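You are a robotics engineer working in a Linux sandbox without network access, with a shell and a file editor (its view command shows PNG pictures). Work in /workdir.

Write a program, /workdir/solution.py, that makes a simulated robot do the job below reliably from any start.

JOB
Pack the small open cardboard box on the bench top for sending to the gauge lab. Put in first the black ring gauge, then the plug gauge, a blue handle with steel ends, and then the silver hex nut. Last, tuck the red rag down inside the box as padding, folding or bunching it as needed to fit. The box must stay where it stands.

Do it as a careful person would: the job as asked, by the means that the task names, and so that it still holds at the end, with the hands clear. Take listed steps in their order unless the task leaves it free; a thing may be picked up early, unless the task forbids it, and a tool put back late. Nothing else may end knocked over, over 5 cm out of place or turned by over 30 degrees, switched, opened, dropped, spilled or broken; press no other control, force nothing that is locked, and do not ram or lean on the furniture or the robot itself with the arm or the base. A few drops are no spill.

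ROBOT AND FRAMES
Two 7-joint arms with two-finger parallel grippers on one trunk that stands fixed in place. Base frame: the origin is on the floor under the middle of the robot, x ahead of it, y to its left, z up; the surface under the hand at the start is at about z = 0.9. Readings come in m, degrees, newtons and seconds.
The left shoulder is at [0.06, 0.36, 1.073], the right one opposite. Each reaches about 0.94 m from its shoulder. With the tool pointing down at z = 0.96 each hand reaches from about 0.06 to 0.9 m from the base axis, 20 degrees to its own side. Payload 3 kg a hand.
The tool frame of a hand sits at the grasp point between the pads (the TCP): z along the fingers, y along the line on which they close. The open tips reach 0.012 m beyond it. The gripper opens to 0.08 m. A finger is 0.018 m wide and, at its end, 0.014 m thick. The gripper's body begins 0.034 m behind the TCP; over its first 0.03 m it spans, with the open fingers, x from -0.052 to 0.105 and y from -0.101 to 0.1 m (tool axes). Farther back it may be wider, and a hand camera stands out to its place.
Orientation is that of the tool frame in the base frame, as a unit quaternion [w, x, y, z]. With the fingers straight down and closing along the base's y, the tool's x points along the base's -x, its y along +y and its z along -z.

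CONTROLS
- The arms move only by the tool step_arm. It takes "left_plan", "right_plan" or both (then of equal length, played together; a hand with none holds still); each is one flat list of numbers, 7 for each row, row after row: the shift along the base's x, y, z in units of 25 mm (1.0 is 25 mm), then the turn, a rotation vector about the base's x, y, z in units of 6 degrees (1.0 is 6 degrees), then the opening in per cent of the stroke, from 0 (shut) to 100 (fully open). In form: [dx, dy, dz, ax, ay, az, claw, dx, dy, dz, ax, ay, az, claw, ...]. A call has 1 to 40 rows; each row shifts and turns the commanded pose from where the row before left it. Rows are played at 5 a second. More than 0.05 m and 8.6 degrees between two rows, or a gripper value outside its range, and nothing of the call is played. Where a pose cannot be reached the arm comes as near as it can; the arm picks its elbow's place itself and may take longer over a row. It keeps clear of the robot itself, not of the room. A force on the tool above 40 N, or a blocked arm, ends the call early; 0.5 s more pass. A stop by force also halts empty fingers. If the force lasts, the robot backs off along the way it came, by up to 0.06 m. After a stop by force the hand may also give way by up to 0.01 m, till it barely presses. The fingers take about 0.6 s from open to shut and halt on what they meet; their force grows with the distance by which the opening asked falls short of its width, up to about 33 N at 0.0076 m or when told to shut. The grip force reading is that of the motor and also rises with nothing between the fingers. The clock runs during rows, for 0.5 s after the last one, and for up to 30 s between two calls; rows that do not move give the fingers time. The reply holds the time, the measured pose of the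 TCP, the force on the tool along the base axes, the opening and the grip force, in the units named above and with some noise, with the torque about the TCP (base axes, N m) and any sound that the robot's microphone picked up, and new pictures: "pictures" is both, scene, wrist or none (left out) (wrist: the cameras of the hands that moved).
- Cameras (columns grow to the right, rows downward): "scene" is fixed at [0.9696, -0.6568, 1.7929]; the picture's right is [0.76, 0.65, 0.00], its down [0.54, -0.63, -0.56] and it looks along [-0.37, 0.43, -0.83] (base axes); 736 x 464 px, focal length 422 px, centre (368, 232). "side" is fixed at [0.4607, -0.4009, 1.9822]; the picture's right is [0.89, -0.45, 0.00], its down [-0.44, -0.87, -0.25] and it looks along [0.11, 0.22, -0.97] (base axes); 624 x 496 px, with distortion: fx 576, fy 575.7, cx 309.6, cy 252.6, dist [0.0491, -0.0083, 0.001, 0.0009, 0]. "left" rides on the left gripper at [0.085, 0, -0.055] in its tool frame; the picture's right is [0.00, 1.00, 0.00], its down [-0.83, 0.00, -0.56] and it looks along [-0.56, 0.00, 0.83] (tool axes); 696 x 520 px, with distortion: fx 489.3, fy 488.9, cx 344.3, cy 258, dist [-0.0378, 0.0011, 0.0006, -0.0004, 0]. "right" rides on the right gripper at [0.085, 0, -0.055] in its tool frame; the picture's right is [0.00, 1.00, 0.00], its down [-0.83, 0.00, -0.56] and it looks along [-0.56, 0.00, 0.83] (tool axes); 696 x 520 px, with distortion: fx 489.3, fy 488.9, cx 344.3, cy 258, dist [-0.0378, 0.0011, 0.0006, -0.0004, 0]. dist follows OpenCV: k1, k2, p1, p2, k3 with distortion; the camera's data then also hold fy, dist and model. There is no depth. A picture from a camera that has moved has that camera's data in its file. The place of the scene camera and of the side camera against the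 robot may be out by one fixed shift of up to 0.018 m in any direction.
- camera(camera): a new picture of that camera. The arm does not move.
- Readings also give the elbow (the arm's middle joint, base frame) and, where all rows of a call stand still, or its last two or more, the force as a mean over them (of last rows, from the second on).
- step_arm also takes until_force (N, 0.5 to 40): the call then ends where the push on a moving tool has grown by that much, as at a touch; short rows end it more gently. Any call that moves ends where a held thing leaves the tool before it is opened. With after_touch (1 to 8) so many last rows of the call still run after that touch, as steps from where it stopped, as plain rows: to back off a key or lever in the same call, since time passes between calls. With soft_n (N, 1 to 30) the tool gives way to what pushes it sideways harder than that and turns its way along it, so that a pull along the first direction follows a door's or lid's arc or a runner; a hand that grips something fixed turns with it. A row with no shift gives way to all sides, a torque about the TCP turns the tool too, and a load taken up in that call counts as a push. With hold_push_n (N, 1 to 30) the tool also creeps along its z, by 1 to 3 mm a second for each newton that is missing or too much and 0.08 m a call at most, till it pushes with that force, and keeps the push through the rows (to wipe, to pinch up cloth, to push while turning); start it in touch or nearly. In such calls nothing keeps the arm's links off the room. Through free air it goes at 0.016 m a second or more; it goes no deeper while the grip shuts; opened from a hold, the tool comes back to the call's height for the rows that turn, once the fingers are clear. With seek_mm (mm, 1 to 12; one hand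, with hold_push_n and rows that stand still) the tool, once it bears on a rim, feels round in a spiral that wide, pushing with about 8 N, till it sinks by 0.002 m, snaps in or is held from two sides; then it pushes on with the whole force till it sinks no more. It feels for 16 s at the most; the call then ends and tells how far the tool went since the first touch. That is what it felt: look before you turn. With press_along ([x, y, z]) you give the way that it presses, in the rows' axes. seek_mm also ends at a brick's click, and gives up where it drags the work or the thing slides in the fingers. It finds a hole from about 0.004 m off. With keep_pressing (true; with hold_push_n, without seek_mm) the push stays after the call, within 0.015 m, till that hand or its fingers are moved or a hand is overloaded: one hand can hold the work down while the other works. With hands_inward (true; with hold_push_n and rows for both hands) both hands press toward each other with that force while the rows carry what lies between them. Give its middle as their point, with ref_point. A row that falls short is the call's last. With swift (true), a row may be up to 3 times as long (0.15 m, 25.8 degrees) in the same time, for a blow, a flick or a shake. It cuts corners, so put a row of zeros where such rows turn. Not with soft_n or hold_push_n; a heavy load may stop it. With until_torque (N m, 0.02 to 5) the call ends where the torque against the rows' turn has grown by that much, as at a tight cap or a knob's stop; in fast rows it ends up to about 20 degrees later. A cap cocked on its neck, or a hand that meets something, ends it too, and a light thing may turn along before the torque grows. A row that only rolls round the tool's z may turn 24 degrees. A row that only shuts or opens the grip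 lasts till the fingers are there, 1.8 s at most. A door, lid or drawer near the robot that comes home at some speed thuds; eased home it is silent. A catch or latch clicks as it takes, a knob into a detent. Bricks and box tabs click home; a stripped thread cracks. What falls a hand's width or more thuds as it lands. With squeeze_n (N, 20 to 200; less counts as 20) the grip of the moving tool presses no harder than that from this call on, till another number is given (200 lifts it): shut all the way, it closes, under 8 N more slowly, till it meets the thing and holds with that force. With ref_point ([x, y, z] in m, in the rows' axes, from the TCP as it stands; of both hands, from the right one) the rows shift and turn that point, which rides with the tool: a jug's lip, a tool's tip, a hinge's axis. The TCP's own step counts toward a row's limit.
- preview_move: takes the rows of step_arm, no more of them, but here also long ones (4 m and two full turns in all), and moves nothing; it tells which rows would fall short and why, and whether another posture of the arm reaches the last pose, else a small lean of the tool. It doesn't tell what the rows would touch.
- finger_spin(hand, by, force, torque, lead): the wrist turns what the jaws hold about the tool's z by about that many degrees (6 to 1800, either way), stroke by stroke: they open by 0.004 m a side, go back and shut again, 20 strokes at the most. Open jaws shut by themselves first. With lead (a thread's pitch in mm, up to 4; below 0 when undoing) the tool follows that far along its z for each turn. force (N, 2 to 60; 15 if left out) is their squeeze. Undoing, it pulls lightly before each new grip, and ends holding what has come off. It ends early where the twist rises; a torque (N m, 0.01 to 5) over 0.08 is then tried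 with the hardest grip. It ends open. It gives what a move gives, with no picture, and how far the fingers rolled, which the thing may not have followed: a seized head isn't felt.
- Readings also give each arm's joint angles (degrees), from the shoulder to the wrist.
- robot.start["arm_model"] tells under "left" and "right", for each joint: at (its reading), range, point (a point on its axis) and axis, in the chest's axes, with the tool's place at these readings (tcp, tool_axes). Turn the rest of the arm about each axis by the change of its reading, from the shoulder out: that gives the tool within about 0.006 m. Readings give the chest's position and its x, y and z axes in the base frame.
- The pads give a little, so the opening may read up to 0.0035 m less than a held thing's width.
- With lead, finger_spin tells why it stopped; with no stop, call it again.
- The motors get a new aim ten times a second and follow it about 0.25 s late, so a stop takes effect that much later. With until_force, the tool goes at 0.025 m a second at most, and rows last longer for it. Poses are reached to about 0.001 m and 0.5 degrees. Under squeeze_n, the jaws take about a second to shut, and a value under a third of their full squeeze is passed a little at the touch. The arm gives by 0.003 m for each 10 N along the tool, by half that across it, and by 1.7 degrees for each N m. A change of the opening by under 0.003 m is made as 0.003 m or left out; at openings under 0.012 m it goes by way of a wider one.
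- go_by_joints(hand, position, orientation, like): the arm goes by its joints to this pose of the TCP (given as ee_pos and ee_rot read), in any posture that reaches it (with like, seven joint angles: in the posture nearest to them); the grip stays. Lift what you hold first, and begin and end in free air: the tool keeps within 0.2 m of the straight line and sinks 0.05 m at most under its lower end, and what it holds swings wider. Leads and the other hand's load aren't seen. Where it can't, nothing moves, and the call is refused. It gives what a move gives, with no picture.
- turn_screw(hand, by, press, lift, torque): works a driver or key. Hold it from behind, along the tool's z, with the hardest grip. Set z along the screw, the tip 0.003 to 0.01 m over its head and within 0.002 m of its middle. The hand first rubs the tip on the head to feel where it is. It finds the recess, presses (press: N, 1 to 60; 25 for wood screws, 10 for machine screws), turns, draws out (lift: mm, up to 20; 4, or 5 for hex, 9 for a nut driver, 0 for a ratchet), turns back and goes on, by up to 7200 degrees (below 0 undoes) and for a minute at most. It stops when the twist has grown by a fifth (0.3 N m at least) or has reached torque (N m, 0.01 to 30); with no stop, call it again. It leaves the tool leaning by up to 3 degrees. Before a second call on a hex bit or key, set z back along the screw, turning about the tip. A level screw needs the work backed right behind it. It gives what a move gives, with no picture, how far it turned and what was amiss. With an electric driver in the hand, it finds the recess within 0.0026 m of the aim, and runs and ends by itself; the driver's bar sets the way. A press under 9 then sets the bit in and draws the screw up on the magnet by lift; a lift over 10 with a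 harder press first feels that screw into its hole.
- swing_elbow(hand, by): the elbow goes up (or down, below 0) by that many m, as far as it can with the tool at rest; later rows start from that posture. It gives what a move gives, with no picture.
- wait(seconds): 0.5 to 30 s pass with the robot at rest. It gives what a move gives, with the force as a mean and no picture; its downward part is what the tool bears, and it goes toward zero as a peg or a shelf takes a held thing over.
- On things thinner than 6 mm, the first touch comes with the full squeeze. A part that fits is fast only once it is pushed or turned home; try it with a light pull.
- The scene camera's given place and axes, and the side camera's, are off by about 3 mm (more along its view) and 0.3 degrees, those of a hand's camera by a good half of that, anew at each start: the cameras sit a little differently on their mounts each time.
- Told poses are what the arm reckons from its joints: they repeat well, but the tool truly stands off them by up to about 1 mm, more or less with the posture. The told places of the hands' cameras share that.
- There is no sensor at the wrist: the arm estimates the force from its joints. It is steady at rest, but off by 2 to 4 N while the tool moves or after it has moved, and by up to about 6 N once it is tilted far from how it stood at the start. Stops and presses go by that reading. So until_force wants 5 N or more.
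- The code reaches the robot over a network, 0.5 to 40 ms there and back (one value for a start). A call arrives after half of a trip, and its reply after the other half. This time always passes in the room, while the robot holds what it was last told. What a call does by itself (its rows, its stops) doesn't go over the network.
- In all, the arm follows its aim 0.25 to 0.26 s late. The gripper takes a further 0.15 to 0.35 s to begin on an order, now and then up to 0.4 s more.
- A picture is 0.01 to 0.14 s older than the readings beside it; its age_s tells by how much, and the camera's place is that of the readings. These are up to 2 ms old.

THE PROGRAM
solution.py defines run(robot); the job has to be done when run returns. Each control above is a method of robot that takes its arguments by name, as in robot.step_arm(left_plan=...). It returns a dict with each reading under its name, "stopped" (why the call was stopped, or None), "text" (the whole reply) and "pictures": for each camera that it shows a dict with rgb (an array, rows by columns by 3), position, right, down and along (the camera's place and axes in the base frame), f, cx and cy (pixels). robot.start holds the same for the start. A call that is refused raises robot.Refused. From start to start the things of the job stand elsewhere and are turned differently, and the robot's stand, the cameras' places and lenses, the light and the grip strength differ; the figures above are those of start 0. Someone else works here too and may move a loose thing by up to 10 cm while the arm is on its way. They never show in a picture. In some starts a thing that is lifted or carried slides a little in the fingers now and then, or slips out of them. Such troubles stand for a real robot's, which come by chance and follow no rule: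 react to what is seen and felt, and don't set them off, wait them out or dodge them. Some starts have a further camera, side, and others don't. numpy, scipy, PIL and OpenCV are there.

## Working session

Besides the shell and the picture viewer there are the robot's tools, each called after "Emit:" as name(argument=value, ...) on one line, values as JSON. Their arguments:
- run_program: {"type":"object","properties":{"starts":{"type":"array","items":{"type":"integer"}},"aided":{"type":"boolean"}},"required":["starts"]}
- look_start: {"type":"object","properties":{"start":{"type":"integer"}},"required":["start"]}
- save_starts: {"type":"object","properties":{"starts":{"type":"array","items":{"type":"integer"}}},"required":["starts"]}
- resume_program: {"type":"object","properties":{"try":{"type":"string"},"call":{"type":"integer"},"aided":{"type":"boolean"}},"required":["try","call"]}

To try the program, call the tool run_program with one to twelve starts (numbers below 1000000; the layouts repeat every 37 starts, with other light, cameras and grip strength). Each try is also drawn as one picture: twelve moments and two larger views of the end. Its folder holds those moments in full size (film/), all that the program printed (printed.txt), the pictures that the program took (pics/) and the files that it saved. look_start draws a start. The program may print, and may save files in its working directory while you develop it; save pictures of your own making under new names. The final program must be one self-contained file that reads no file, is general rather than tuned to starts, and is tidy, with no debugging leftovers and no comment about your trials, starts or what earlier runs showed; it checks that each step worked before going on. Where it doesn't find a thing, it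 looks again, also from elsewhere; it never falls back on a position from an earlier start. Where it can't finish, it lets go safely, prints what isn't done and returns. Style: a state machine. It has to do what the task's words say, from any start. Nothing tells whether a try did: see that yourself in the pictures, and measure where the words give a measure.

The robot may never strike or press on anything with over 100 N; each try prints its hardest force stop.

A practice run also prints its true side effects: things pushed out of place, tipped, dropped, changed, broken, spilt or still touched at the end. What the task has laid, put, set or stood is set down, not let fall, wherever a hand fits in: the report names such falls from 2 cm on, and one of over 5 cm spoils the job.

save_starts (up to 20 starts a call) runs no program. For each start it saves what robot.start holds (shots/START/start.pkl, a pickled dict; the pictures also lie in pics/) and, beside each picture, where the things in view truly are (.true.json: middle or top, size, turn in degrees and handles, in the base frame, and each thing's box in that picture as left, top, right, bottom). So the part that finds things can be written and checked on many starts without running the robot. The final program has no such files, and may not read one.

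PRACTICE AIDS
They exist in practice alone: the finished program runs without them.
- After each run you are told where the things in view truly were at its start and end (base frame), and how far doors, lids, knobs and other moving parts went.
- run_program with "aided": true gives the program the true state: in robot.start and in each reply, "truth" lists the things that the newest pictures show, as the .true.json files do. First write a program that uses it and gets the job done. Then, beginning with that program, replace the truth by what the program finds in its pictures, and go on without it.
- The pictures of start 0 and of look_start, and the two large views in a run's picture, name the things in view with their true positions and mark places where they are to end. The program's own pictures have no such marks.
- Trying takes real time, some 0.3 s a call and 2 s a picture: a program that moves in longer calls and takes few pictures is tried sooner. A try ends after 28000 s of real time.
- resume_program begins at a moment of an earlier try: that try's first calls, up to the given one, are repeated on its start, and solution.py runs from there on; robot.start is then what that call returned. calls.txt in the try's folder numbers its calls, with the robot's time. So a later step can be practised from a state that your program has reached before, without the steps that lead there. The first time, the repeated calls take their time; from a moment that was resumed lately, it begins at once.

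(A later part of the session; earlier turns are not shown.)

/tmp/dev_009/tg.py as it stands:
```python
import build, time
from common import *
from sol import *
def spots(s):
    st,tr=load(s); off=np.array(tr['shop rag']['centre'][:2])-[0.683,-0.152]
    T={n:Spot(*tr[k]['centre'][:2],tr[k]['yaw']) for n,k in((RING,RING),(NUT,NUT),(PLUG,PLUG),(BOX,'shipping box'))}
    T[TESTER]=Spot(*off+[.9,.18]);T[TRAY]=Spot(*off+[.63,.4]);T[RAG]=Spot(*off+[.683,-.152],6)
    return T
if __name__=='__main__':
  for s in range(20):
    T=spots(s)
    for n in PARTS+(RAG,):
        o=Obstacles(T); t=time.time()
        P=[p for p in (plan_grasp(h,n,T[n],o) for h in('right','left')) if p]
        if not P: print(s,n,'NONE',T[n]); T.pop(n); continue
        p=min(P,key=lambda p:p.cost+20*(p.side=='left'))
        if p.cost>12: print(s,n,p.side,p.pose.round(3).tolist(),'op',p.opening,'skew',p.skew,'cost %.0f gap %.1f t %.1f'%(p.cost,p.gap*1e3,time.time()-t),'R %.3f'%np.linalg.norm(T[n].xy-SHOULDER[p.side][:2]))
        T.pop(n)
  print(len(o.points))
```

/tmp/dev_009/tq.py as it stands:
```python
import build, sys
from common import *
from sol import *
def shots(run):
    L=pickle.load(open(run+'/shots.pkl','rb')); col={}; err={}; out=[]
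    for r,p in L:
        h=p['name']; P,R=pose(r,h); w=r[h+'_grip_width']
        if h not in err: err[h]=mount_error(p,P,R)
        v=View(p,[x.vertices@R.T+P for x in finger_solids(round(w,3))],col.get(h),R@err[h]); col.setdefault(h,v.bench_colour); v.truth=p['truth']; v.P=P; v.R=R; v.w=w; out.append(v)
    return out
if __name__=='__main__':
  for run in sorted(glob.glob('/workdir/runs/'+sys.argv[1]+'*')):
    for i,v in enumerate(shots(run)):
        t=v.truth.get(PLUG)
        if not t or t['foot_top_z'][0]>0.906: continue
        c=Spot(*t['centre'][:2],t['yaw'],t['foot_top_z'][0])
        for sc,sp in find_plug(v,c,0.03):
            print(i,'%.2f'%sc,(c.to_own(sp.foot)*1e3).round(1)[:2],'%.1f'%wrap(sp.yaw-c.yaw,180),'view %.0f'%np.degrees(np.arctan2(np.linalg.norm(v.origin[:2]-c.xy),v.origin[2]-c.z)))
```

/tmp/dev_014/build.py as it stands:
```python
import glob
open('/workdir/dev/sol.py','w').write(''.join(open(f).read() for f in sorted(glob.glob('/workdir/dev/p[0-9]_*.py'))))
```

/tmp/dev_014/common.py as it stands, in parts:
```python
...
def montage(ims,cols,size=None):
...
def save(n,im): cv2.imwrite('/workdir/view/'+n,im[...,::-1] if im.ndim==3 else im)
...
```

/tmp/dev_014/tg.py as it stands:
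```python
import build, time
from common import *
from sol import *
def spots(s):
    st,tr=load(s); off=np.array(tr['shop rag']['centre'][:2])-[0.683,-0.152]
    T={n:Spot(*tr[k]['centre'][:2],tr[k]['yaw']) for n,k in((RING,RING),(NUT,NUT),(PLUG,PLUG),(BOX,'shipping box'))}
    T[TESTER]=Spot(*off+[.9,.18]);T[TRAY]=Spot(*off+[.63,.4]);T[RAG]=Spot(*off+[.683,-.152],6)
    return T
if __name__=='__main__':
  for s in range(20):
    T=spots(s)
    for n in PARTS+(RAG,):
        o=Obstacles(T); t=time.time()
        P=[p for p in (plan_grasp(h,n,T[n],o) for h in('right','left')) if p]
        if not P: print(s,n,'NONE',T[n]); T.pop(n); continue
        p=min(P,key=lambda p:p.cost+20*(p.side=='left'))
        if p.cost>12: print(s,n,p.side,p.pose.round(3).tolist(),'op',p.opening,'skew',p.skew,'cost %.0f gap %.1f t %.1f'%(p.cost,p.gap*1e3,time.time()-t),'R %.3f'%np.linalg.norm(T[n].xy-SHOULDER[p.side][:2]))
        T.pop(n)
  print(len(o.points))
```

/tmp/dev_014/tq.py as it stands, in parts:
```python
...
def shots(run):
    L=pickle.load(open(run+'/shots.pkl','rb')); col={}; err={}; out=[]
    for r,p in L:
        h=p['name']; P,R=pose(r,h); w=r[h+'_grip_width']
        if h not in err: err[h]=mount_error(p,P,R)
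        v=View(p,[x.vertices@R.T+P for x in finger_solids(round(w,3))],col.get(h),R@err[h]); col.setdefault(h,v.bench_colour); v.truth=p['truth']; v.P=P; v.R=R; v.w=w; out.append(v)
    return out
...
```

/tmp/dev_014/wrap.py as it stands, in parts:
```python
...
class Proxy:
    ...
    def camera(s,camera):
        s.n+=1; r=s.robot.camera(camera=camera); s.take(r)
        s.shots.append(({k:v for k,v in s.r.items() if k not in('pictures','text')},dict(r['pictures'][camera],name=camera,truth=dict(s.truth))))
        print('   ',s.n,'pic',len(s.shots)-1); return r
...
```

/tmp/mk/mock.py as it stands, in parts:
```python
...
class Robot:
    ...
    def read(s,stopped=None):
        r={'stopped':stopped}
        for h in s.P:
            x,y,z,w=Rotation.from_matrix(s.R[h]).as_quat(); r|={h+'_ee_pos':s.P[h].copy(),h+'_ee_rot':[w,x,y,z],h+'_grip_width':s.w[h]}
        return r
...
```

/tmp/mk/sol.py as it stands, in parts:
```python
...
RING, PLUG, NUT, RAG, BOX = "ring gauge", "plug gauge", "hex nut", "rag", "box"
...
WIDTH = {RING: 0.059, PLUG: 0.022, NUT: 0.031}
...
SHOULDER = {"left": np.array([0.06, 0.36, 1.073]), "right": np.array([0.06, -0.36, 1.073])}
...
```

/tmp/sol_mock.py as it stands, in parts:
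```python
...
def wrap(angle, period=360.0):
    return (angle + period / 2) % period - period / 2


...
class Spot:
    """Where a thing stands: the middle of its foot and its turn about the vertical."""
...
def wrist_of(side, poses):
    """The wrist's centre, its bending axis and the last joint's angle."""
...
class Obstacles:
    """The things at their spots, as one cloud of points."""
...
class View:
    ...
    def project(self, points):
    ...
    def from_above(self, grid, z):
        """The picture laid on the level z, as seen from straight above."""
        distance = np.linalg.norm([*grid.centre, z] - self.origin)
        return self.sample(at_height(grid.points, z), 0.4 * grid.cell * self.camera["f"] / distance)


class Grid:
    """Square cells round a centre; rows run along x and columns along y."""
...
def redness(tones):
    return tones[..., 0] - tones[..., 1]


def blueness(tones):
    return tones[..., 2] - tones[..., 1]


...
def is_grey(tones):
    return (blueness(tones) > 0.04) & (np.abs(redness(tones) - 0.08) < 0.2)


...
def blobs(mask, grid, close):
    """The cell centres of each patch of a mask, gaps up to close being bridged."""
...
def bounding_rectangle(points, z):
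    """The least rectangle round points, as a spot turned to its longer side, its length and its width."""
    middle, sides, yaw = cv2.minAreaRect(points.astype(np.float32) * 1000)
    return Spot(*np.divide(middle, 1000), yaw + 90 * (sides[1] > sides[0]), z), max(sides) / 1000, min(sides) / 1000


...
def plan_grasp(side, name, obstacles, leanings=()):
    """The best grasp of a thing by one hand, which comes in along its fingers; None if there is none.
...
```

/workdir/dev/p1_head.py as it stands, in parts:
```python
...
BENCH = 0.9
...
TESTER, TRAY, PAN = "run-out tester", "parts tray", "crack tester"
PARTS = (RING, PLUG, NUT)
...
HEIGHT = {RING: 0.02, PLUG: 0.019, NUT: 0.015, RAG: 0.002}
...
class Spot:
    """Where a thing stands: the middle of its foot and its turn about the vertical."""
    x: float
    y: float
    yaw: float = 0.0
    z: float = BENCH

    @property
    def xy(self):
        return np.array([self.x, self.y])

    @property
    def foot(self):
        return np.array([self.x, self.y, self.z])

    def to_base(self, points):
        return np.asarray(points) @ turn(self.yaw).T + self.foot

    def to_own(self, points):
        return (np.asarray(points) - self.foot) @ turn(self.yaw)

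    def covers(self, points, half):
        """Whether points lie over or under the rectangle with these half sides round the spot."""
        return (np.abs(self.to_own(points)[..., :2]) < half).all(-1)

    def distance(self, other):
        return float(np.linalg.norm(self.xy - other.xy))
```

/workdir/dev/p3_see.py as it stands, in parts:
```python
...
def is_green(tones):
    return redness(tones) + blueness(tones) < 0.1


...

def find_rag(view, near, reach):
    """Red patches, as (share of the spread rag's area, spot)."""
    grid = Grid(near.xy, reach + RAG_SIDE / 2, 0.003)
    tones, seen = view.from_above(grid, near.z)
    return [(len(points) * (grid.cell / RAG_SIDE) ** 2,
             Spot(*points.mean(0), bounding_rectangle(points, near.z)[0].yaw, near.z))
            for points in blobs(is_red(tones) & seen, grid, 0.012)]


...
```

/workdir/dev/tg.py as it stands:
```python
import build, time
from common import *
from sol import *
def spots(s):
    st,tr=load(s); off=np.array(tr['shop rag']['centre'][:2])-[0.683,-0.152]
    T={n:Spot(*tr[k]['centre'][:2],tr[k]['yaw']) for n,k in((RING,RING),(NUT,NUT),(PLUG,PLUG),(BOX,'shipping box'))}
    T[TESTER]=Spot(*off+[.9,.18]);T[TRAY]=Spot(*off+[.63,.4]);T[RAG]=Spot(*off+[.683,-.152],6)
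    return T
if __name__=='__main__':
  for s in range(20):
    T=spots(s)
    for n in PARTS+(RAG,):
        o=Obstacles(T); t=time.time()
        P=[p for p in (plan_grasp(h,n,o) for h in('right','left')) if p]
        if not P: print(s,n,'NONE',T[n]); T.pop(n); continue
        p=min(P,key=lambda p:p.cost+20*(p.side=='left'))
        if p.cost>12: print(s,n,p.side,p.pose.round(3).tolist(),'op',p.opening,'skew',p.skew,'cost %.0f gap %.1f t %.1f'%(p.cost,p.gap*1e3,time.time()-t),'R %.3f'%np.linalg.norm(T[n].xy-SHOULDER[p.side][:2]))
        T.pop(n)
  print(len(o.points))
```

Emit:
run_program(starts=[11,152,153,148,149,151], aided=true)

```text
start 11: the program ran to its end; ended at 284 s after 99 calls; force stops 0; side effects: none; picture: runs/020_start11/film.png
truly, at the start (base frame, m): ring gauge middle [0.627, -0.076, 0.91], turned -76.0 degrees; shipping box middle [0.739, -0.543, 0.935], turned -22.0 degrees; plug gauge middle [0.865, 0.155, 0.91], turned -94.0 degrees; hex nut middle [0.718, 0.113, 0.907], turned -44.0 degrees; shop rag middle [0.783, -0.202, 0.901], its own corners [[0.67, -0.113, 0.901], [0.692, -0.309, 0.901], [0.889, -0.288, 0.901], [0.867, -0.092, 0.901]], 100% lying open; shaft middle [0.732, 0.266, 0.915], turned -91.0 degrees; shaft middle [0.728, 0.323, 0.915], turned -90.0 degrees; parts tray middle [0.73, 0.35, 0.912], turned -90.0 degrees; shaft middle [0.729, 0.377, 0.915], turned -90.0 degrees; shaft middle [0.73, 0.433, 0.915], turned -90.0 degrees; run-out tester front roller middle [1.0, 0.13, 0.97], turned to 0.0 degrees (shut 0.0, open 360.0)
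truly, at the end (base frame, m): ring gauge middle [0.689, -0.545, 0.914], turned -72.0 degrees; shipping box middle [0.739, -0.543, 0.935], turned -22.0 degrees; plug gauge middle [0.783, -0.568, 0.914], turned -114.0 degrees; hex nut middle [0.735, -0.517, 0.911], turned 2.0 degrees; shop rag middle [0.725, -0.538, 0.925], its own corners [[0.764, -0.617, 0.927], [0.687, -0.532, 0.925], [0.648, -0.54, 0.905], [0.721, -0.59, 0.921]], 37% lying open; shaft middle [0.73, 0.433, 0.915], turned -90.0 degrees; shaft middle [0.729, 0.377, 0.915], turned -90.0 degrees; shaft middle [0.728, 0.323, 0.915], turned -90.0 degrees; parts tray middle [0.73, 0.35, 0.912], turned -90.0 degrees
truly, parts that move: run-out tester front roller turns from 0 (shut) to 360 (open) degrees: 0 at the start, 0 to 0 on the way, 0 at the end; run-out tester crank turns from 0 (shut) to 360 (open) degrees: 0 at the start, 0 to 0 on the way, 0 at the end; run-out tester dial plunger slides from 0 (shut) to 6 (open) mm: -0 at the start, -0 to -0 on the way, -0 at the end; run-out tester rear roller turns from 0 (shut) to 360 (open) degrees: 0 at the start, 0 to 0 on the way, 0 at the end; wipes drawer slides from 0 (shut) to 368 (open) mm: -0 at the start, -0 to -0 on the way, -0 at the end; crack tester clamp lever turns from 0 (shut) to 60 (open) degrees: 0 at the start, 0 to 0 on the way, 0 at the end; roughness tester trace button slides from 0 (shut) to 5 (open) mm: -0 at the start, -0 to -0 on the way, -0 at the end; roughness tester power switch turns from 0 (shut) to 70 (open) degrees: 0 at the start, 0 to 0 on the way, 0 at the end
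[] rag top 0.963 cpu 53

start 152: the program ran to its end; ended at 259 s after 95 calls; force stops 0; side effects: none; picture: runs/020_start152/film.png
truly, at the start (base frame, m): ring gauge middle [0.623, -0.038, 0.91], turned -152.0 degrees; shipping box middle [0.714, -0.473, 0.935], turned 1.0 degrees; plug gauge middle [0.85, 0.001, 0.91], turned 86.0 degrees; hex nut middle [0.576, -0.113, 0.907], turned 56.0 degrees; shop rag middle [0.733, -0.252, 0.901], its own corners [[0.62, -0.163, 0.901], [0.642, -0.359, 0.901], [0.839, -0.338, 0.901], [0.817, -0.142, 0.901]], 100% lying open
truly, at the end (base frame, m): ring gauge middle [0.67, -0.452, 0.914], turned 44.0 degrees; shipping box middle [0.714, -0.473, 0.935], turned 1.0 degrees; plug gauge middle [0.763, -0.466, 0.914], turned 93.0 degrees; hex nut middle [0.681, -0.508, 0.911], turned 92.0 degrees; shop rag middle [0.711, -0.488, 0.921], its own corners [[0.798, -0.442, 0.905], [0.627, -0.432, 0.923], [0.611, -0.464, 0.912], [0.782, -0.452, 0.905]], 54% lying open; shaft middle [0.68, 0.383, 0.915], turned -90.0 degrees; shaft middle [0.679, 0.327, 0.915], turned -90.0 degrees; parts tray middle [0.68, 0.3, 0.912], turned -90.0 degrees; shaft middle [0.678, 0.273, 0.915], turned -90.0 degrees; valve spool middle [0.636, 0.737, 0.935], turned -29.0 degrees; shaft middle [0.682, 0.216, 0.915], turned -91.0 degrees
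truly, parts that move: run-out tester crank turns from 0 (shut) to 360 (open) degrees: 0 at the start, 0 to 0 on the way, 0 at the end; run-out tester front roller turns from 0 (shut) to 360 (open) degrees: 0 at the start, 0 to 0 on the way, 0 at the end; run-out tester dial plunger slides from 0 (shut) to 6 (open) mm: -0 at the start, -0 to -0 on the way, -0 at the end; run-out tester rear roller turns from 0 (shut) to 360 (open) degrees: 0 at the start, 0 to 0 on the way, 0 at the end; wipes drawer slides from 0 (shut) to 368 (open) mm: -0 at the start, -0 to -0 on the way, -0 at the end; crack tester sprung tail contact slides from 0 (shut) to 7 (open) mm: 0 at the start, 0 to 0 on the way, 0 at the end
['plug gauge: it is no longer where it was'] rag top 0.94 cpu 47

start 153: the program ran to its end; ended at 629 s after 235 calls; force stops 0; side effects: none; picture: runs/020_start153/film.png
truly, at the start (base frame, m): ring gauge middle [0.905, 0.101, 0.91], turned 175.0 degrees; shipping box middle [0.724, -0.603, 0.935], turned 169.0 degrees; plug gauge middle [0.753, 0.108, 0.91], turned -26.0 degrees; hex nut middle [0.874, 0.226, 0.907], turned -107.0 degrees; shop rag middle [0.783, -0.252, 0.901], its own corners [[0.67, -0.163, 0.901], [0.692, -0.359, 0.901], [0.889, -0.338, 0.901], [0.867, -0.142, 0.901]], 100% lying open; shaft middle [0.732, 0.216, 0.915], turned -91.0 degrees; shaft middle [0.728, 0.273, 0.915], turned -90.0 degrees; shaft middle [0.729, 0.327, 0.915], turned -90.0 degrees
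truly, at the end (base frame, m): ring gauge middle [0.759, -0.632, 0.914], turned 163.0 degrees; shipping box middle [0.724, -0.603, 0.935], turned 169.0 degrees; plug gauge middle [0.673, -0.598, 0.914], turned -100.0 degrees; hex nut middle [0.772, -0.44, 0.916], turned 112.0 degrees; shop rag middle [0.783, -0.252, 0.901], its own corners [[0.67, -0.163, 0.901], [0.692, -0.359, 0.901], [0.889, -0.338, 0.901], [0.867, -0.142, 0.901]], 100% lying open; shaft middle [0.73, 0.383, 0.915], turned -90.0 degrees; shaft middle [0.729, 0.327, 0.915], turned -90.0 degrees; parts tray middle [0.73, 0.3, 0.912], turned -90.0 degrees; shaft middle [0.728, 0.273, 0.915], turned -90.0 degrees
truly, parts that move: run-out tester crank turns from 0 (shut) to 360 (open) degrees: 0 at the start, 0 to 0 on the way, 0 at the end; run-out tester front roller turns from 0 (shut) to 360 (open) degrees: 0 at the start, 0 to 0 on the way, 0 at the end; run-out tester dial plunger slides from 0 (shut) to 6 (open) mm: -0 at the start, -0 to -0 on the way, -0 at the end; run-out tester rear roller turns from 0 (shut) to 360 (open) degrees: 0 at the start, 0 to 0 on the way, 0 at the end; wipes drawer slides from 0 (shut) to 368 (open) mm: -0 at the start, -0 to -0 on the way, -0 at the end; roughness tester trace button slides from 0 (shut) to 5 (open) mm: -0 at the start, -0 to -0 on the way, -0 at the end; roughness tester power switch turns from 0 (shut) to 70 (open) degrees: 0 at the start, 0 to 0 on the way, 0 at the end; crack tester sprung tail contact slides from 0 (shut) to 7 (open) mm: 0 at the start, 0 to 0 on the way, 0 at the end
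['ring gauge: the left hand was stopped on its way', 'ring gauge: it is not between the fingers', 'hex nut: the right hand was stopped on its way', 'hex nut: not seen on the bench: hex nut', 'hex nut: not seen on the bench: hex nut', 'hex nut: not seen on the bench: hex nut'] rag top 0.901 cpu 76

start 148: the program ran to its end; ended at 155 s after 58 calls; force stops 0; side effects: none; picture: runs/020_start148/film.png
truly, at the start (base frame, m): ring gauge middle [0.688, 0.177, 0.91], turned -78.0 degrees; shipping box middle [0.67, -0.478, 0.935], turned -122.0 degrees; plug gauge middle [0.841, -0.056, 0.91], turned -93.0 degrees; hex nut middle [0.568, 0.102, 0.907], turned 150.0 degrees; shop rag middle [0.682, -0.152, 0.901], its own corners [[0.57, -0.063, 0.901], [0.592, -0.259, 0.901], [0.789, -0.238, 0.901], [0.767, -0.042, 0.901]], 100% lying open; shaft middle [0.632, 0.316, 0.915], turned -91.0 degrees; shaft middle [0.628, 0.373, 0.915], turned -90.0 degrees; parts tray middle [0.63, 0.4, 0.912], turned -90.0 degrees; shaft middle [0.629, 0.427, 0.915], turned -90.0 degrees
truly, at the end (base frame, m): ring gauge middle [0.623, -0.502, 0.914], turned 41.0 degrees; shipping box middle [0.67, -0.478, 0.935], turned -122.0 degrees; plug gauge middle [0.823, -0.024, 0.91], turned -94.0 degrees; hex nut middle [0.568, 0.102, 0.907], turned 150.0 degrees; shop rag middle [0.682, -0.152, 0.901], its own corners [[0.57, -0.063, 0.901], [0.592, -0.259, 0.901], [0.789, -0.238, 0.901], [0.767, -0.042, 0.901]], 100% lying open; shaft middle [0.629, 0.427, 0.915], turned -90.0 degrees; shaft middle [0.63, 0.483, 0.915], turned -90.0 degrees; shaft middle [0.628, 0.373, 0.915], turned -90.0 degrees; parts tray middle [0.63, 0.4, 0.912], turned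 -90.0 degrees; shaft middle [0.632, 0.316, 0.915], turned -91.0 degrees; pen middle [0.592, -0.7, 0.905], turned -90.0 degrees
truly, parts that move: run-out tester crank turns from 0 (shut) to 360 (open) degrees: 0 at the start, 0 to 0 on the way, 0 at the end; run-out tester front roller turns from 0 (shut) to 360 (open) degrees: 0 at the start, 0 to 0 on the way, 0 at the end; run-out tester dial plunger slides from 0 (shut) to 6 (open) mm: -0 at the start, -0 to -0 on the way, -0 at the end; run-out tester rear roller turns from 0 (shut) to 360 (open) degrees: 0 at the start, 0 to 0 on the way, 0 at the end; crack tester clamp lever turns from 0 (shut) to 60 (open) degrees: 0 at the start, 0 to 0 on the way, 0 at the end; crack tester bath button slides from 0 (shut) to 5 (open) mm: -0 at the start, -0 to -0 on the way, -0 at the end; crack tester power switch turns from 0 (shut) to 70 (open) degrees: -0 at the start, -0 to -0 on the way, -0 at the end; crack tester sprung tail contact slides from 0 (shut) to 7 (open) mm: 0 at the start, 0 to 0 on the way, 0 at the end
['plug gauge: it is no longer where it was', 'plug gauge: there is no room to set it down', 'plug gauge: there is no room to set it down', 'plug gauge: there is no room to set it down', 'plug gauge: there is no room to set it down', 'plug gauge: there is no room to set it down'] rag top 0.901 cpu 35

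start 149: the program ran to its end; ended at 296 s after 112 calls; force stops 0; side effects: none; picture: runs/020_start149/film.png
truly, at the start (base frame, m): ring gauge middle [0.868, 0.072, 0.91], turned -111.0 degrees; shipping box middle [0.757, -0.548, 0.935], turned -4.0 degrees; plug gauge middle [0.858, -0.112, 0.91], turned -165.0 degrees; hex nut middle [0.669, 0.001, 0.907], turned 89.0 degrees; shop rag middle [0.783, -0.252, 0.901], its own corners [[0.67, -0.163, 0.901], [0.692, -0.359, 0.901], [0.889, -0.338, 0.901], [0.867, -0.142, 0.901]], 100% lying open; shaft middle [0.732, 0.216, 0.915], turned -91.0 degrees; shaft middle [0.728, 0.273, 0.915], turned -90.0 degrees; parts tray middle [0.73, 0.3, 0.912], turned -90.0 degrees; shaft middle [0.729, 0.327, 0.915], turned -90.0 degrees
truly, at the end (base frame, m): ring gauge middle [0.8, -0.571, 0.914], turned -175.0 degrees; shipping box middle [0.757, -0.548, 0.935], turned -4.0 degrees; plug gauge middle [0.71, -0.538, 0.914], turned 86.0 degrees; hex nut middle [0.796, -0.513, 0.911], turned -153.0 degrees; shop rag middle [0.76, -0.533, 0.922], its own corners [[0.849, -0.58, 0.906], [0.678, -0.567, 0.905], [0.675, -0.562, 0.905], [0.84, -0.59, 0.924]], 51% lying open; shaft middle [0.73, 0.383, 0.915], turned -90.0 degrees; shaft middle [0.729, 0.327, 0.915], turned -90.0 degrees; parts tray middle [0.73, 0.3, 0.912], turned -90.0 degrees; shaft middle [0.728, 0.273, 0.915], turned -90.0 degrees
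truly, parts that move: run-out tester crank turns from 0 (shut) to 360 (open) degrees: 0 at the start, 0 to 0 on the way, 0 at the end; run-out tester front roller turns from 0 (shut) to 360 (open) degrees: 0 at the start, 0 to 0 on the way, 0 at the end; run-out tester dial plunger slides from 0 (shut) to 6 (open) mm: -0 at the start, -0 to -0 on the way, -0 at the end; run-out tester rear roller turns from 0 (shut) to 360 (open) degrees: 0 at the start, 0 to 0 on the way, 0 at the end; wipes drawer slides from 0 (shut) to 368 (open) mm: -0 at the start, -0 to -0 on the way, -0 at the end; roughness tester trace button slides from 0 (shut) to 5 (open) mm: -0 at the start, -0 to -0 on the way, -0 at the end; crack tester sprung tail contact slides from 0 (shut) to 7 (open) mm: 0 at the start, 0 to 0 on the way, 0 at the end; crack tester clamp lever turns from 0 (shut) to 60 (open) degrees: 0 at the start, 0 to 0 on the way, 0 at the end
['ring gauge: the left hand was stopped on its way', 'hex nut: the right hand was stopped on its way'] rag top 0.948 cpu 44

start 151: the program ran to its end; ended at 232 s after 83 calls; force stops 0; side effects: none; picture: runs/020_start151/film.png
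truly, at the start (base frame, m): ring gauge middle [0.717, 0.104, 0.91], turned -102.0 degrees; shipping box middle [0.725, -0.456, 0.935], turned 96.0 degrees; plug gauge middle [0.767, -0.02, 0.91], turned -148.0 degrees; hex nut middle [0.569, 0.034, 0.907], turned 139.0 degrees; shop rag middle [0.732, -0.202, 0.901], its own corners [[0.62, -0.113, 0.901], [0.642, -0.309, 0.901], [0.839, -0.288, 0.901], [0.817, -0.092, 0.901]], 100% lying open; shaft middle [0.682, 0.266, 0.915], turned -91.0 degrees; shaft middle [0.678, 0.323, 0.915], turned -90.0 degrees; parts tray middle [0.68, 0.35, 0.912], turned -90.0 degrees; shaft middle [0.679, 0.377, 0.915], turned -90.0 degrees
truly, at the end (base frame, m): ring gauge middle [0.706, -0.501, 0.914], turned 79.0 degrees; shipping box middle [0.725, -0.456, 0.935], turned 96.0 degrees; plug gauge middle [0.713, -0.407, 0.914], turned -173.0 degrees; hex nut middle [0.768, -0.495, 0.911], turned 66.0 degrees; shop rag middle [0.734, -0.452, 0.922], its own corners [[0.675, -0.368, 0.905], [0.675, -0.532, 0.924], [0.716, -0.546, 0.922], [0.698, -0.375, 0.909]], 53% lying open; shaft middle [0.68, 0.433, 0.915], turned -90.0 degrees; shaft middle [0.679, 0.377, 0.915], turned -90.0 degrees; shaft middle [0.678, 0.323, 0.915], turned -90.0 degrees; parts tray middle [0.68, 0.35, 0.912], turned -90.0 degrees; shaft middle [0.682, 0.266, 0.915], turned -91.0 degrees
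truly, parts that move: run-out tester crank turns from 0 (shut) to 360 (open) degrees: 0 at the start, 0 to 0 on the way, 0 at the end; run-out tester front roller turns from 0 (shut) to 360 (open) degrees: 0 at the start, 0 to 0 on the way, 0 at the end; run-out tester dial plunger slides from 0 (shut) to 6 (open) mm: -0 at the start, -0 to -0 on the way, -0 at the end; run-out tester rear roller turns from 0 (shut) to 360 (open) degrees: 0 at the start, 0 to 0 on the way, 0 at the end; wipes drawer slides from 0 (shut) to 368 (open) mm: -0 at the start, -0 to -0 on the way, -0 at the end; crack tester power switch turns from 0 (shut) to 70 (open) degrees: -0 at the start, -0 to -0 on the way, -0 at the end
[] rag top 0.95 cpu 46
```

```bash
cd /workdir; for s in 153 149; do echo == $s; grep -B5 -A1 "stopped on its way" runs/020_start$s/log.txt | cut -c1-230; done; echo == 148;  grep -B12 -m1 "no room" runs/020_start148/log.txt | cut -c1-170
```

```text
== 153
    23 85.8 l 3  [0.9004, 0.1001, 0.9173] F [-2.9, 0.6, 0.8] w 0.0586 q [13, 64, 10, 51, -23, 38, -155] el 0.01 
    24 87.1 l 4  [0.883, 0.1007, 0.9475] F [-2.2, -0.7, -3.1] w 0.0586 q [12, 56, 10, 61, -24, 36, -154] el 0.02 
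CARRY ['ring gauge'] cpu 37
      plan_relay left [0.679, 0.0, 0.918, -197.984, 0.0, -30.0] op 0.071 skew 0.0 c7 gap10.0
    25 89.2 l 14  [0.7882, 0.0533, 0.9665] F [-1.6, -0.5, -1.6] w 0.0 q [15, 38, 9, 89, -26, 25, -150] el 0.02 stopped in row 7 (left hand): the held thing left the tool; the commanded pose is now the 
ring gauge: the left hand was stopped on its way
RECOVER ['ring gauge'] cpu 37
--
    144 376.2 r 3  [0.6607, 0.0399, 0.9157] F [0.8, 1.3, -0.2] w 0.03 q [27, 40, 9, 83, -7, 58, -17] el -0.02 
    145 377.5 r 4  [0.6599, 0.0399, 0.9506] F [0.8, 1.0, -1.0] w 0.03 q [26, 38, 10, 82, -6, 61, -17] el -0.02 
CARRY ['hex nut'] cpu 53
      plan_stow right [0.76, -0.572, 0.923, -101.2, 15.0, 0.0] op 0.042 skew 0.0 c19 gap8.4
    146 384.3 r 34  [0.7443, -0.4773, 1.0124] F [1.8, 0.6, -0.3] w 0.0 q [5, 24, -18, 99, 16, 48, 57] el 0.03 stopped in row 29 (right hand): the held thing left the tool; the commanded pose is now th
hex nut: the right hand was stopped on its way
RECOVER ['hex nut'] cpu 54
== 149
    23 80.9 l 3  [0.8656, 0.0731, 0.9172] F [1.9, -0.1, 2.5] w 0.0581 q [18, 61, 4, 52, -9, 48, -166] el 0.00 
    24 82.2 l 4  [0.8532, 0.0754, 0.9493] F [0.7, 1.4, -1.2] w 0.0581 q [18, 54, 4, 59, -9, 47, -165] el 0.00 
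CARRY ['ring gauge'] cpu 31
      plan_relay left [0.7, -0.1, 0.917, -206.081, 0.0, -20.0] op 0.07 skew 0.0 c7 gap10.0
    25 84.7 l 14  [0.7413, -0.0535, 0.9452] F [0.8, -0.3, 0.6] w 0.0483 q [27, 43, 6, 79, -12, 39, -163] el 0.01 stopped in row 10 (left hand): the held thing left the tool; the commanded pose is now the
ring gauge: the left hand was stopped on its way
RECOVER ['ring gauge'] cpu 31
--
    70 193.6 r 3  [0.6685, 0.0008, 0.9148] F [-1.4, -0.8, 0.0] w 0.0299 q [9, 41, 27, 87, -21, 58, -46] el -0.06 
    71 194.9 r 4  [0.6688, -0.0004, 0.9501] F [-1.6, -0.3, -2.4] w 0.0299 q [9, 38, 28, 86, -20, 61, -47] el -0.06 
CARRY ['hex nut'] cpu 39
      plan_stow right [0.788, -0.511, 0.923, -94.0, 15.0, 0.0] op 0.042 skew 0.0 c18 gap8.4
    72 199.4 r 31  [0.7343, -0.2791, 0.9861] F [0.2, -0.5, -0.6] w 0.0 q [-4, 26, 11, 96, 4, 56, 15] el -0.03 stopped in row 17 (right hand): the held thing left the tool; the commanded pose is now th
hex nut: the right hand was stopped on its way
RECOVER ['hex nut'] cpu 40
== 148
    41 pic 13
      see plug gauge 0.92 [0.824 0.008] 87 err [0.3 6.5] 0.0 tilt 0
GRASP ['plug gauge'] cpu 35
      plan_grasp right [0.824, -0.003, 0.918, -92.972, 0.0, -50.0] op 0.046 skew 0.0 c58 gap8.0
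    42 126.0 r 1  [0.8204, -0.0721, 0.9761] F [-1.7, -1.1, -1.5] w 0.0457 q [7, 51, 9, 64, 49, 60, 81] el -0.06 
    43 128.9 r 12 {'until_force': 7.0} [0.8231, -0.0298, 0.9393] F [-1.2, 0.0, -1.0] w 0.0457 q [10, 58, 10, 58, 48, 58, 83] el -0.06 
    44 pic 14
      see plug gauge 0.89 [0.824 0.007] 87 err [0.2 5.4] 0.1 tilt 0
    45 130.9 r 7 {'until_force': 7.0} [0.8239, -0.004, 0.9187] F [-0.6, -0.8, -1.0] w 0.0457 q [12, 63, 10, 53, 47, 57, 84] el -0.06 
    46 132.6 r 3  [0.8235, -0.0038, 0.9179] F [-0.6, -0.7, -1.3] w 0.0212 q [12, 63, 10, 53, 47, 57, 84] el -0.06 
    47 133.9 r 4  [0.8219, -0.0301, 0.9397] F [-1.1, -0.6, -1.9] w 0.0212 q [10, 58, 10, 59, 48, 57, 82] el -0.06 
CARRY ['plug gauge'] cpu 35
plug gauge: there is no room to set it down
```

```bash
cd /workdir; grep -A28 "hex nut: the right hand was stopped" runs/020_start153/log.txt | cut -c1-150 | grep -v " [rl] [0-9]* "; grep -h "left the tool" runs/0[12]*_start*/log.txt | awk '{print $3,$4,$5,$6,$7}' | wc -l; cd dev; python - <<'E'
from tg import *
T=spots(0); T[PLUG]=Spot(.824,.008,87); T.pop(RING)
o=Obstacles(T); g=plan_grasp('right',PLUG,o); print(g)
for p in ([.824,-.003,.918,-93,0,-50],[.7,0,.918,-90,0,-50],[.7,0,1.008,-90,0,-50],[.6,0,.918,-85,0,-50]):
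    p=np.array(p,float); w,h,t=wrist_of('right',p); print(w.round(3),np.linalg.norm(w-SHOULDER['right']).round(3),wrap(t-45).round(0))
E
```

```text
hex nut: the right hand was stopped on its way
RECOVER ['hex nut'] cpu 54
SEARCH ['hex nut'] cpu 54
      TRUTH hex nut [0.66, 0.04, 0.907] -> [0.772, -0.44, 0.916] 112.0 90  
    150 pic 36
      miss hex nut
    152 pic 37
      miss hex nut
    154 pic 38
      miss hex nut
    156 pic 39
      miss hex nut
    158 pic 40
      miss hex nut
    161 pic 41
      miss hex nut
    163 pic 42
      miss hex nut
14
Plan(side='right', pose=array([ 8.23371969e-01, -3.98355442e-03,  9.17607851e-01, -9.30000000e+01,
        0.00000000e+00, -5.00000000e+01]), opening=np.float64(0.046), cost=np.float64(72.4031979885406), gap=np.float64(0.008023460926900566), skew=np.float64(0.0))
[ 0.729 -0.167  1.039] 0.697 -145.0
[ 0.613 -0.168  1.039] 0.587 -145.0
[ 0.615 -0.174  1.123] 0.588 -151.0
[ 0.528 -0.174  1.042] 0.505 -143.0
```

```bash
cd /workdir/dev; python - <<'E'
from tq import *
V=shots('/workdir/runs/020_start153'); ims=[]
for i in range(36,50):
    v=V[i]; u=v.project([0.772,-0.44,0.916]).astype(int)
    if 30<u[0]<666 and 30<u[1]<490:
        im=cv2.copyMakeBorder(v.camera['rgb'],80,80,80,80,cv2.BORDER_CONSTANT)[u[1]:u[1]+160,u[0]:u[0]+160]
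        ims.append(cv2.putText(cv2.resize(im,(320,320)),str(i),(5,25),0,.8,(255,255,0),2))
save('o.png',montage(ims[:8],4,(320,320))); print(V[40].truth[NUT])
E
```

```text
{'name': 'hex nut', 'centre': [0.772, -0.44, 0.916], 'size': [0.031, 0.031, 0.015], 'yaw': 112.0, 'tilt': 90, 'foot_top_z': [0.896, 0.935]}
```

View /workdir/view/o.png

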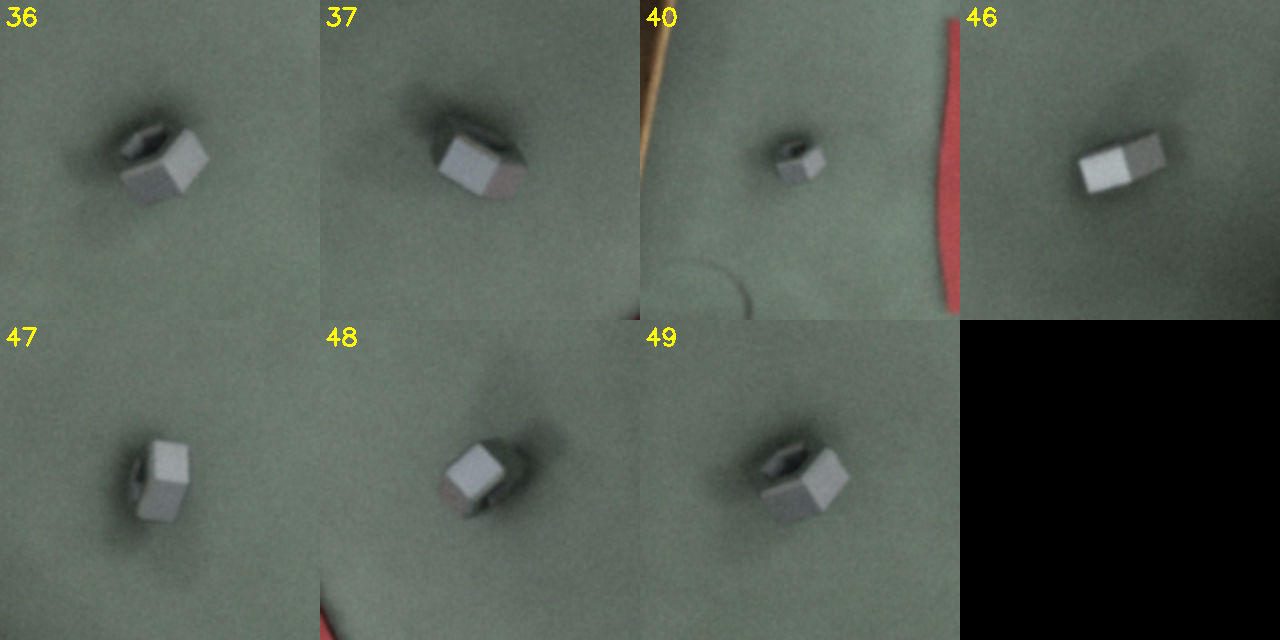

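```bash
cd /workdir/dev; cat > t7.py <<'E'
from tq import *
def cands(view,name,near,reach):
    grid=Grid(near.xy,reach+WIDTH[name],0.001); tones,seen=view.from_above(grid,near.z+0.7*WIDTH[name])
    out=[]
    for pts in blobs(is_grey(tones)&seen,grid,0.005):
        sp,l,w=bounding_rectangle(pts,near.z); out.append((sp,l,w,len(pts)*1e-6,pts.mean(0)))
    return out
V=shots('/workdir/runs/020_start153')
for i in range(36,62):
    v=V[i]; t=np.array([0.772,-0.44]); u=v.project([*t,0.916])
    if 30<u[0]<666 and 30<u[1]<490:
        for sp,l,w,a,m in cands(v,NUT,Spot(*t),.03):
            if np.linalg.norm(sp.xy-t)<.03: print(i,((sp.xy-t)*1e3).round(),((m-t)*1e3).round(),'l%.0f w%.0f a%.0f'%(l*1e3,w*1e3,a*1e6),'view %.0f'%np.degrees(np.arctan2(np.linalg.norm(v.origin[:2]-t),v.origin[2]-.92)))
E
python t7.py | head -14; wc -l /tmp/m3.txt; grep "FAIL\|\[" /tmp/m3.txt | cut -c1-250
```

```text
36 [-19.  18.] [-27.  15.] l86 w85 a4463 view 31
36 [ 12. -22.] [ 12. -22.] l2 w2 a9 view 31
37 [0. 0.] [-1.  2.] l122 w122 a14154 view 19
40 [-6.  0.] [-17.  -2.] l122 w111 a9276 view 29
46 [-23.  19.] [-23.  18.] l4 w3 a19 view 21
46 [-22.  -7.] [-22.  -7.] l2 w2 a9 view 21
46 [ 7. 20.] [ 8. 12.] l75 w48 a1377 view 21
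46 [ 21. -13.] [ 21. -13.] l2 w2 a9 view 21
47 [-8.  0.] [-12.  18.] l122 w107 a7017 view 20
47 [-16. -20.] [-16. -20.] l2 w2 a9 view 20
47 [-11. -26.] [-11. -25.] l4 w3 a19 view 20
48 [0. 0.] [-0.  0.] l122 w122 a14847 view 22
49 [-25.  12.] [-27.  12.] l107 w73 a3855 view 31
49 [ 7. 26.] [ 7. 26.] l2 w2 a9 view 31
81 /tmp/m3.txt
183 FAIL 45 t9 ['hex nut: there is no room to set it down', 'not packed: hex nut, rag']
```

```bash
cd /workdir/dev; cat > t7.py <<'E'
from tq import *
ims=[]
def show(v,t,z):
    grid=Grid(t,.06,0.001); tones,seen=v.from_above(grid,z); g=redness(tones)+blueness(tones)
    g=cv2.GaussianBlur(g,(0,0),1); g0=np.median(g)
    ims.append(cv2.resize(cv2.applyColorMap(np.clip((g-g0)*400+40,0,255).astype(np.uint8),cv2.COLORMAP_JET)[...,::-1],(200,200),interpolation=0)); print('%.2f %.2f|'%(g0,np.percentile(g,99)-g0),end=' ')
V=shots('/workdir/runs/020_start153')
for i in (36,37,40,46,47,48): show(V[i],[0.772,-0.44],.92)
for name in (NUT,RING):
  for r in ('020_start11','020_start148','020_start149','020_start151','020_start152','014_start17'):
    V=shots('/workdir/runs/'+r); t=V[5].truth[name]['centre']
    v=min(V[:5],key=lambda v:np.linalg.norm(v.project(t)-[344,258])); show(v,t[:2],.915)
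save('o.png',montage(ims,6,(200,200)))
E
python t7.py
```

```text
-0.01 0.16| 0.01 0.15| -0.01 0.15| -0.01 0.16| -0.00 0.15| 0.01 0.15| 0.03 0.14| 0.00 0.13| 0.02 0.13| 0.00 0.13| 0.02 0.96| -0.08 0.16| -0.00 0.93| 0.00 0.19| -0.06 0.20| -0.01 0.21| 0.03 0.17| 0.00 0.20| 
```

View /workdir/view/o.png

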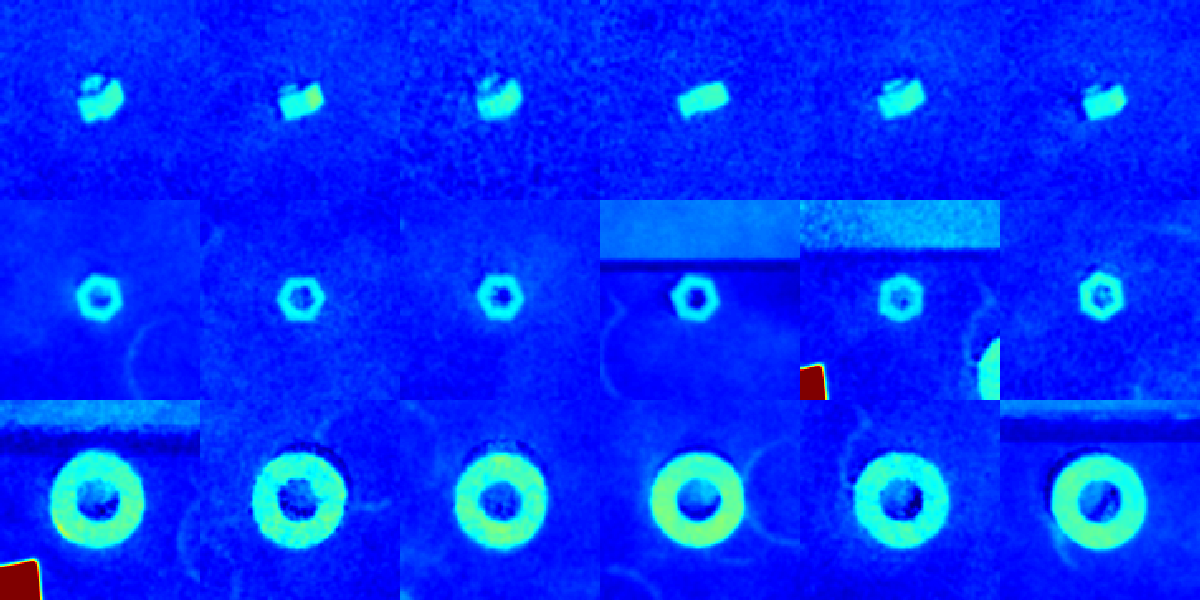

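```bash
cd /workdir/dev; python - <<'E'
def sub(f,a,b,c=1):
    s=open(f).read(); assert s.count(a)>=1,(f,a); open(f,'w').write(s.replace(a,b,c))
sub('p1_head.py','''    """Where a thing stands: the middle of its foot and its turn about the vertical."""
''','''    """Where a thing stands: the middle of its foot, its turn about the vertical, and whether it may be on edge."""
''')
sub('p1_head.py','''    z: float = BENCH
''','''    z: float = BENCH
    tumbled: bool = False
''')
sub('p3_see.py','''def find_rag(view''','''def find_tumbled(view, name, near, reach):
    """Grey patches the size of the ring or the nut standing on edge, as (score, spot)."""
    grid = Grid(near.xy, reach + WIDTH[name], 0.001)
    tones, seen = view.from_above(grid, near.z + 0.75 * WIDTH[name])
    tones = cv2.GaussianBlur(tones, (0, 0), 1.0)
    tint, green = redness(tones) + blueness(tones), (is_green(tones) & seen).astype(np.float32)
    tint -= cv2.blur(tint * green, (101, 101)) / (cv2.blur(green, (101, 101)) + 0.01)
    edge = grid.points[cv2.erode(seen.astype(np.uint8), np.ones((9, 9), np.uint8)) < seen]
    fits = []
    for points in blobs((tint > 0.075) & (tint < 0.4) & is_grey(tones) & seen, grid, 0.004):
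        spot, length, width = bounding_rectangle(points, near.z)
        whole = np.linalg.norm(edge - spot.xy, axis=1).min(initial=1.0) > 0.6 * length
        solid = len(points) * grid.cell ** 2 > 0.55 * length * width
        if whole and solid and 0.65 < length / WIDTH[name] < 1.35 and width > 0.7 * HEIGHT[name]:
            fits.append((0.2 - 0.1 * spot.distance(near), replace(spot, tumbled=True)))
    return fits


def find_rag(view''')
E
python build.py; cat > t7.py <<'E'
from tq import *
from tg import spots
V=shots('/workdir/runs/020_start153'); t=np.array([0.772,-0.44])
for i in range(36,49):
    v=V[i]; print(i,[(((sp.xy-t)*1e3).round().tolist(),round(sp.yaw)) for s,sp in find_tumbled(v,NUT,Spot(*t),.2)],end='; ')
print(); hit=0; N=0
for run in sorted(glob.glob('/workdir/runs/014_start*')+glob.glob('/workdir/runs/020_start*')):
    V=shots(run); off=spots(int(run.split('start')[1])%37)[TESTER].xy-[.9,.18]
    for i,v in enumerate(V[:6]):
        for name in (NUT,RING):
            for s,sp in find_tumbled(v,name,Spot(.75,v.P[1]),.3):
                if name in v.truth and np.linalg.norm(sp.xy-v.truth[name]['centre'][:2])<.03: hit+=1
                else:
                    nr=min(PARTS,key=lambda n:np.linalg.norm(sp.xy-v.truth[n]['centre'][:2]) if n in v.truth else 9)
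                    print(run[-8:].strip('_start'),i,name[:3],(sp.xy-off).round(2),nr[:4] if np.linalg.norm(sp.xy-v.truth[nr]['centre'][:2])<.07 else '',end='| ')
print(hit)
E
python t7.py
```

```text
36 [([-3.0, 0.0], 180)]; 37 [([0.0, 0.0], 94)]; 38 []; 39 []; 40 [([-3.0, -1.0], 90)]; 41 []; 42 []; 43 []; 44 []; 45 []; 46 [([-1.0, 3.0], 108)]; 47 [([-3.0, 0.0], 108)]; 48 [([-0.0, 1.0], 106)]; 
10 0 hex [0.62 0.24] plug| 10 3 hex [0.55 0.3 ] | 10 3 hex [0.7 0.3] | 10 4 hex [0.71 0.29] | 10 4 hex [1.01 0.08] | 10 4 hex [1.01 0.27] | 11 1 hex [0.75 0.15] plug| 11 2 hex [ 0.97 -0.56] | 11 2 rin [ 0.92 -0.63] | 11 2 rin [ 0.98 -0.64] | 11 2 rin [ 0.98 -0.56] | 11 4 hex [0.75 0.16] plug| 11 4 hex [0.84 0.06] | 11 4 hex [0.84 0.3 ] | 11 4 hex [0.86 0.1 ] | 12 0 hex [ 0.8  -0.18] plug| 12 1 hex [ 0.8  -0.18] plug| 12 2 hex [ 0.7  -0.74] | 12 2 hex [ 0.8  -0.19] plug| 12 2 hex [ 0.94 -0.64] | 12 4 hex [0.86 0.19] | 13 0 hex [0.75 0.06] plug| 13 1 hex [0.76 0.06] plug| 13 2 hex [ 0.94 -0.64] | 13 3 hex [0.55 0.3 ] | 13 4 hex [0.85 0.29] | 13 4 hex [0.86 0.1 ] | 13 4 hex [0.86 0.24] hex | 14 0 hex [0.82 0.02] plug| 14 1 hex [0.82 0.02] plug| 14 2 hex [ 0.82 -0.34] | 14 2 hex [ 0.97 -0.63] | 15 0 hex [ 0.64 -0.03] plug| 15 2 hex [ 0.66 -0.74] | 15 4 hex [ 0.65 -0.02] plug| 17 1 hex [0.85 0.29] | 17 3 hex [0.55 0.3 ] | 17 3 rin [0.55 0.3 ] | 17 4 hex [0.85 0.3 ] | 18 1 hex [0.75 0.1 ] plug| 19 1 hex [0.75 0.05] plug| 4_start9 0 hex [ 0.66 -0.03] plug| 11 1 hex [0.75 0.16] plug| 11 1 hex [ 0.82 -0.32] | 11 2 hex [ 0.97 -0.56] | 11 2 rin [ 0.92 -0.63] | 11 2 rin [ 0.98 -0.64] | 11 2 rin [ 0.98 -0.56] | 11 4 hex [0.75 0.16] plug| 11 4 hex [0.84 0.06] | 11 4 hex [0.84 0.3 ] | 11 4 hex [0.85 0.1 ] | 148 0 hex [ 0.82 -0.1 ] plug| 148 1 hex [ 0.83 -0.1 ] plug| 148 1 hex [0.85 0.04] | 148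 3 hex [0.85 0.3 ] | 148 4 hex [ 0.83 -0.09] plug| 149 4 hex [ 0.71 -0.01] plug| 149 4 hex [0.85 0.06] | 149 4 hex [0.85 0.3 ] | 149 4 hex [0.86 0.19] | 151 0 hex [0.67 0.01] plug| 151 1 hex [0.68 0.01] plug| 151 1 hex [0.85 0.05] | 151 4 hex [0.68 0.01] plug| 152 1 hex [0.79 0.14] plug| 152 1 hex [0.8 0.1] plug| 152 1 hex [0.86 0.1 ] plug| 152 4 hex [0.79 0.15] plug| 153 1 hex [0.69 0.18] plug| 153 1 hex [0.84 0.05] | 153 1 hex [0.85 0.1 ] | 153 1 rin [0.78 0.18] ring| 153 2 hex [ 0.98 -0.62] | 153 4 hex [0.7  0.29] | 66
```

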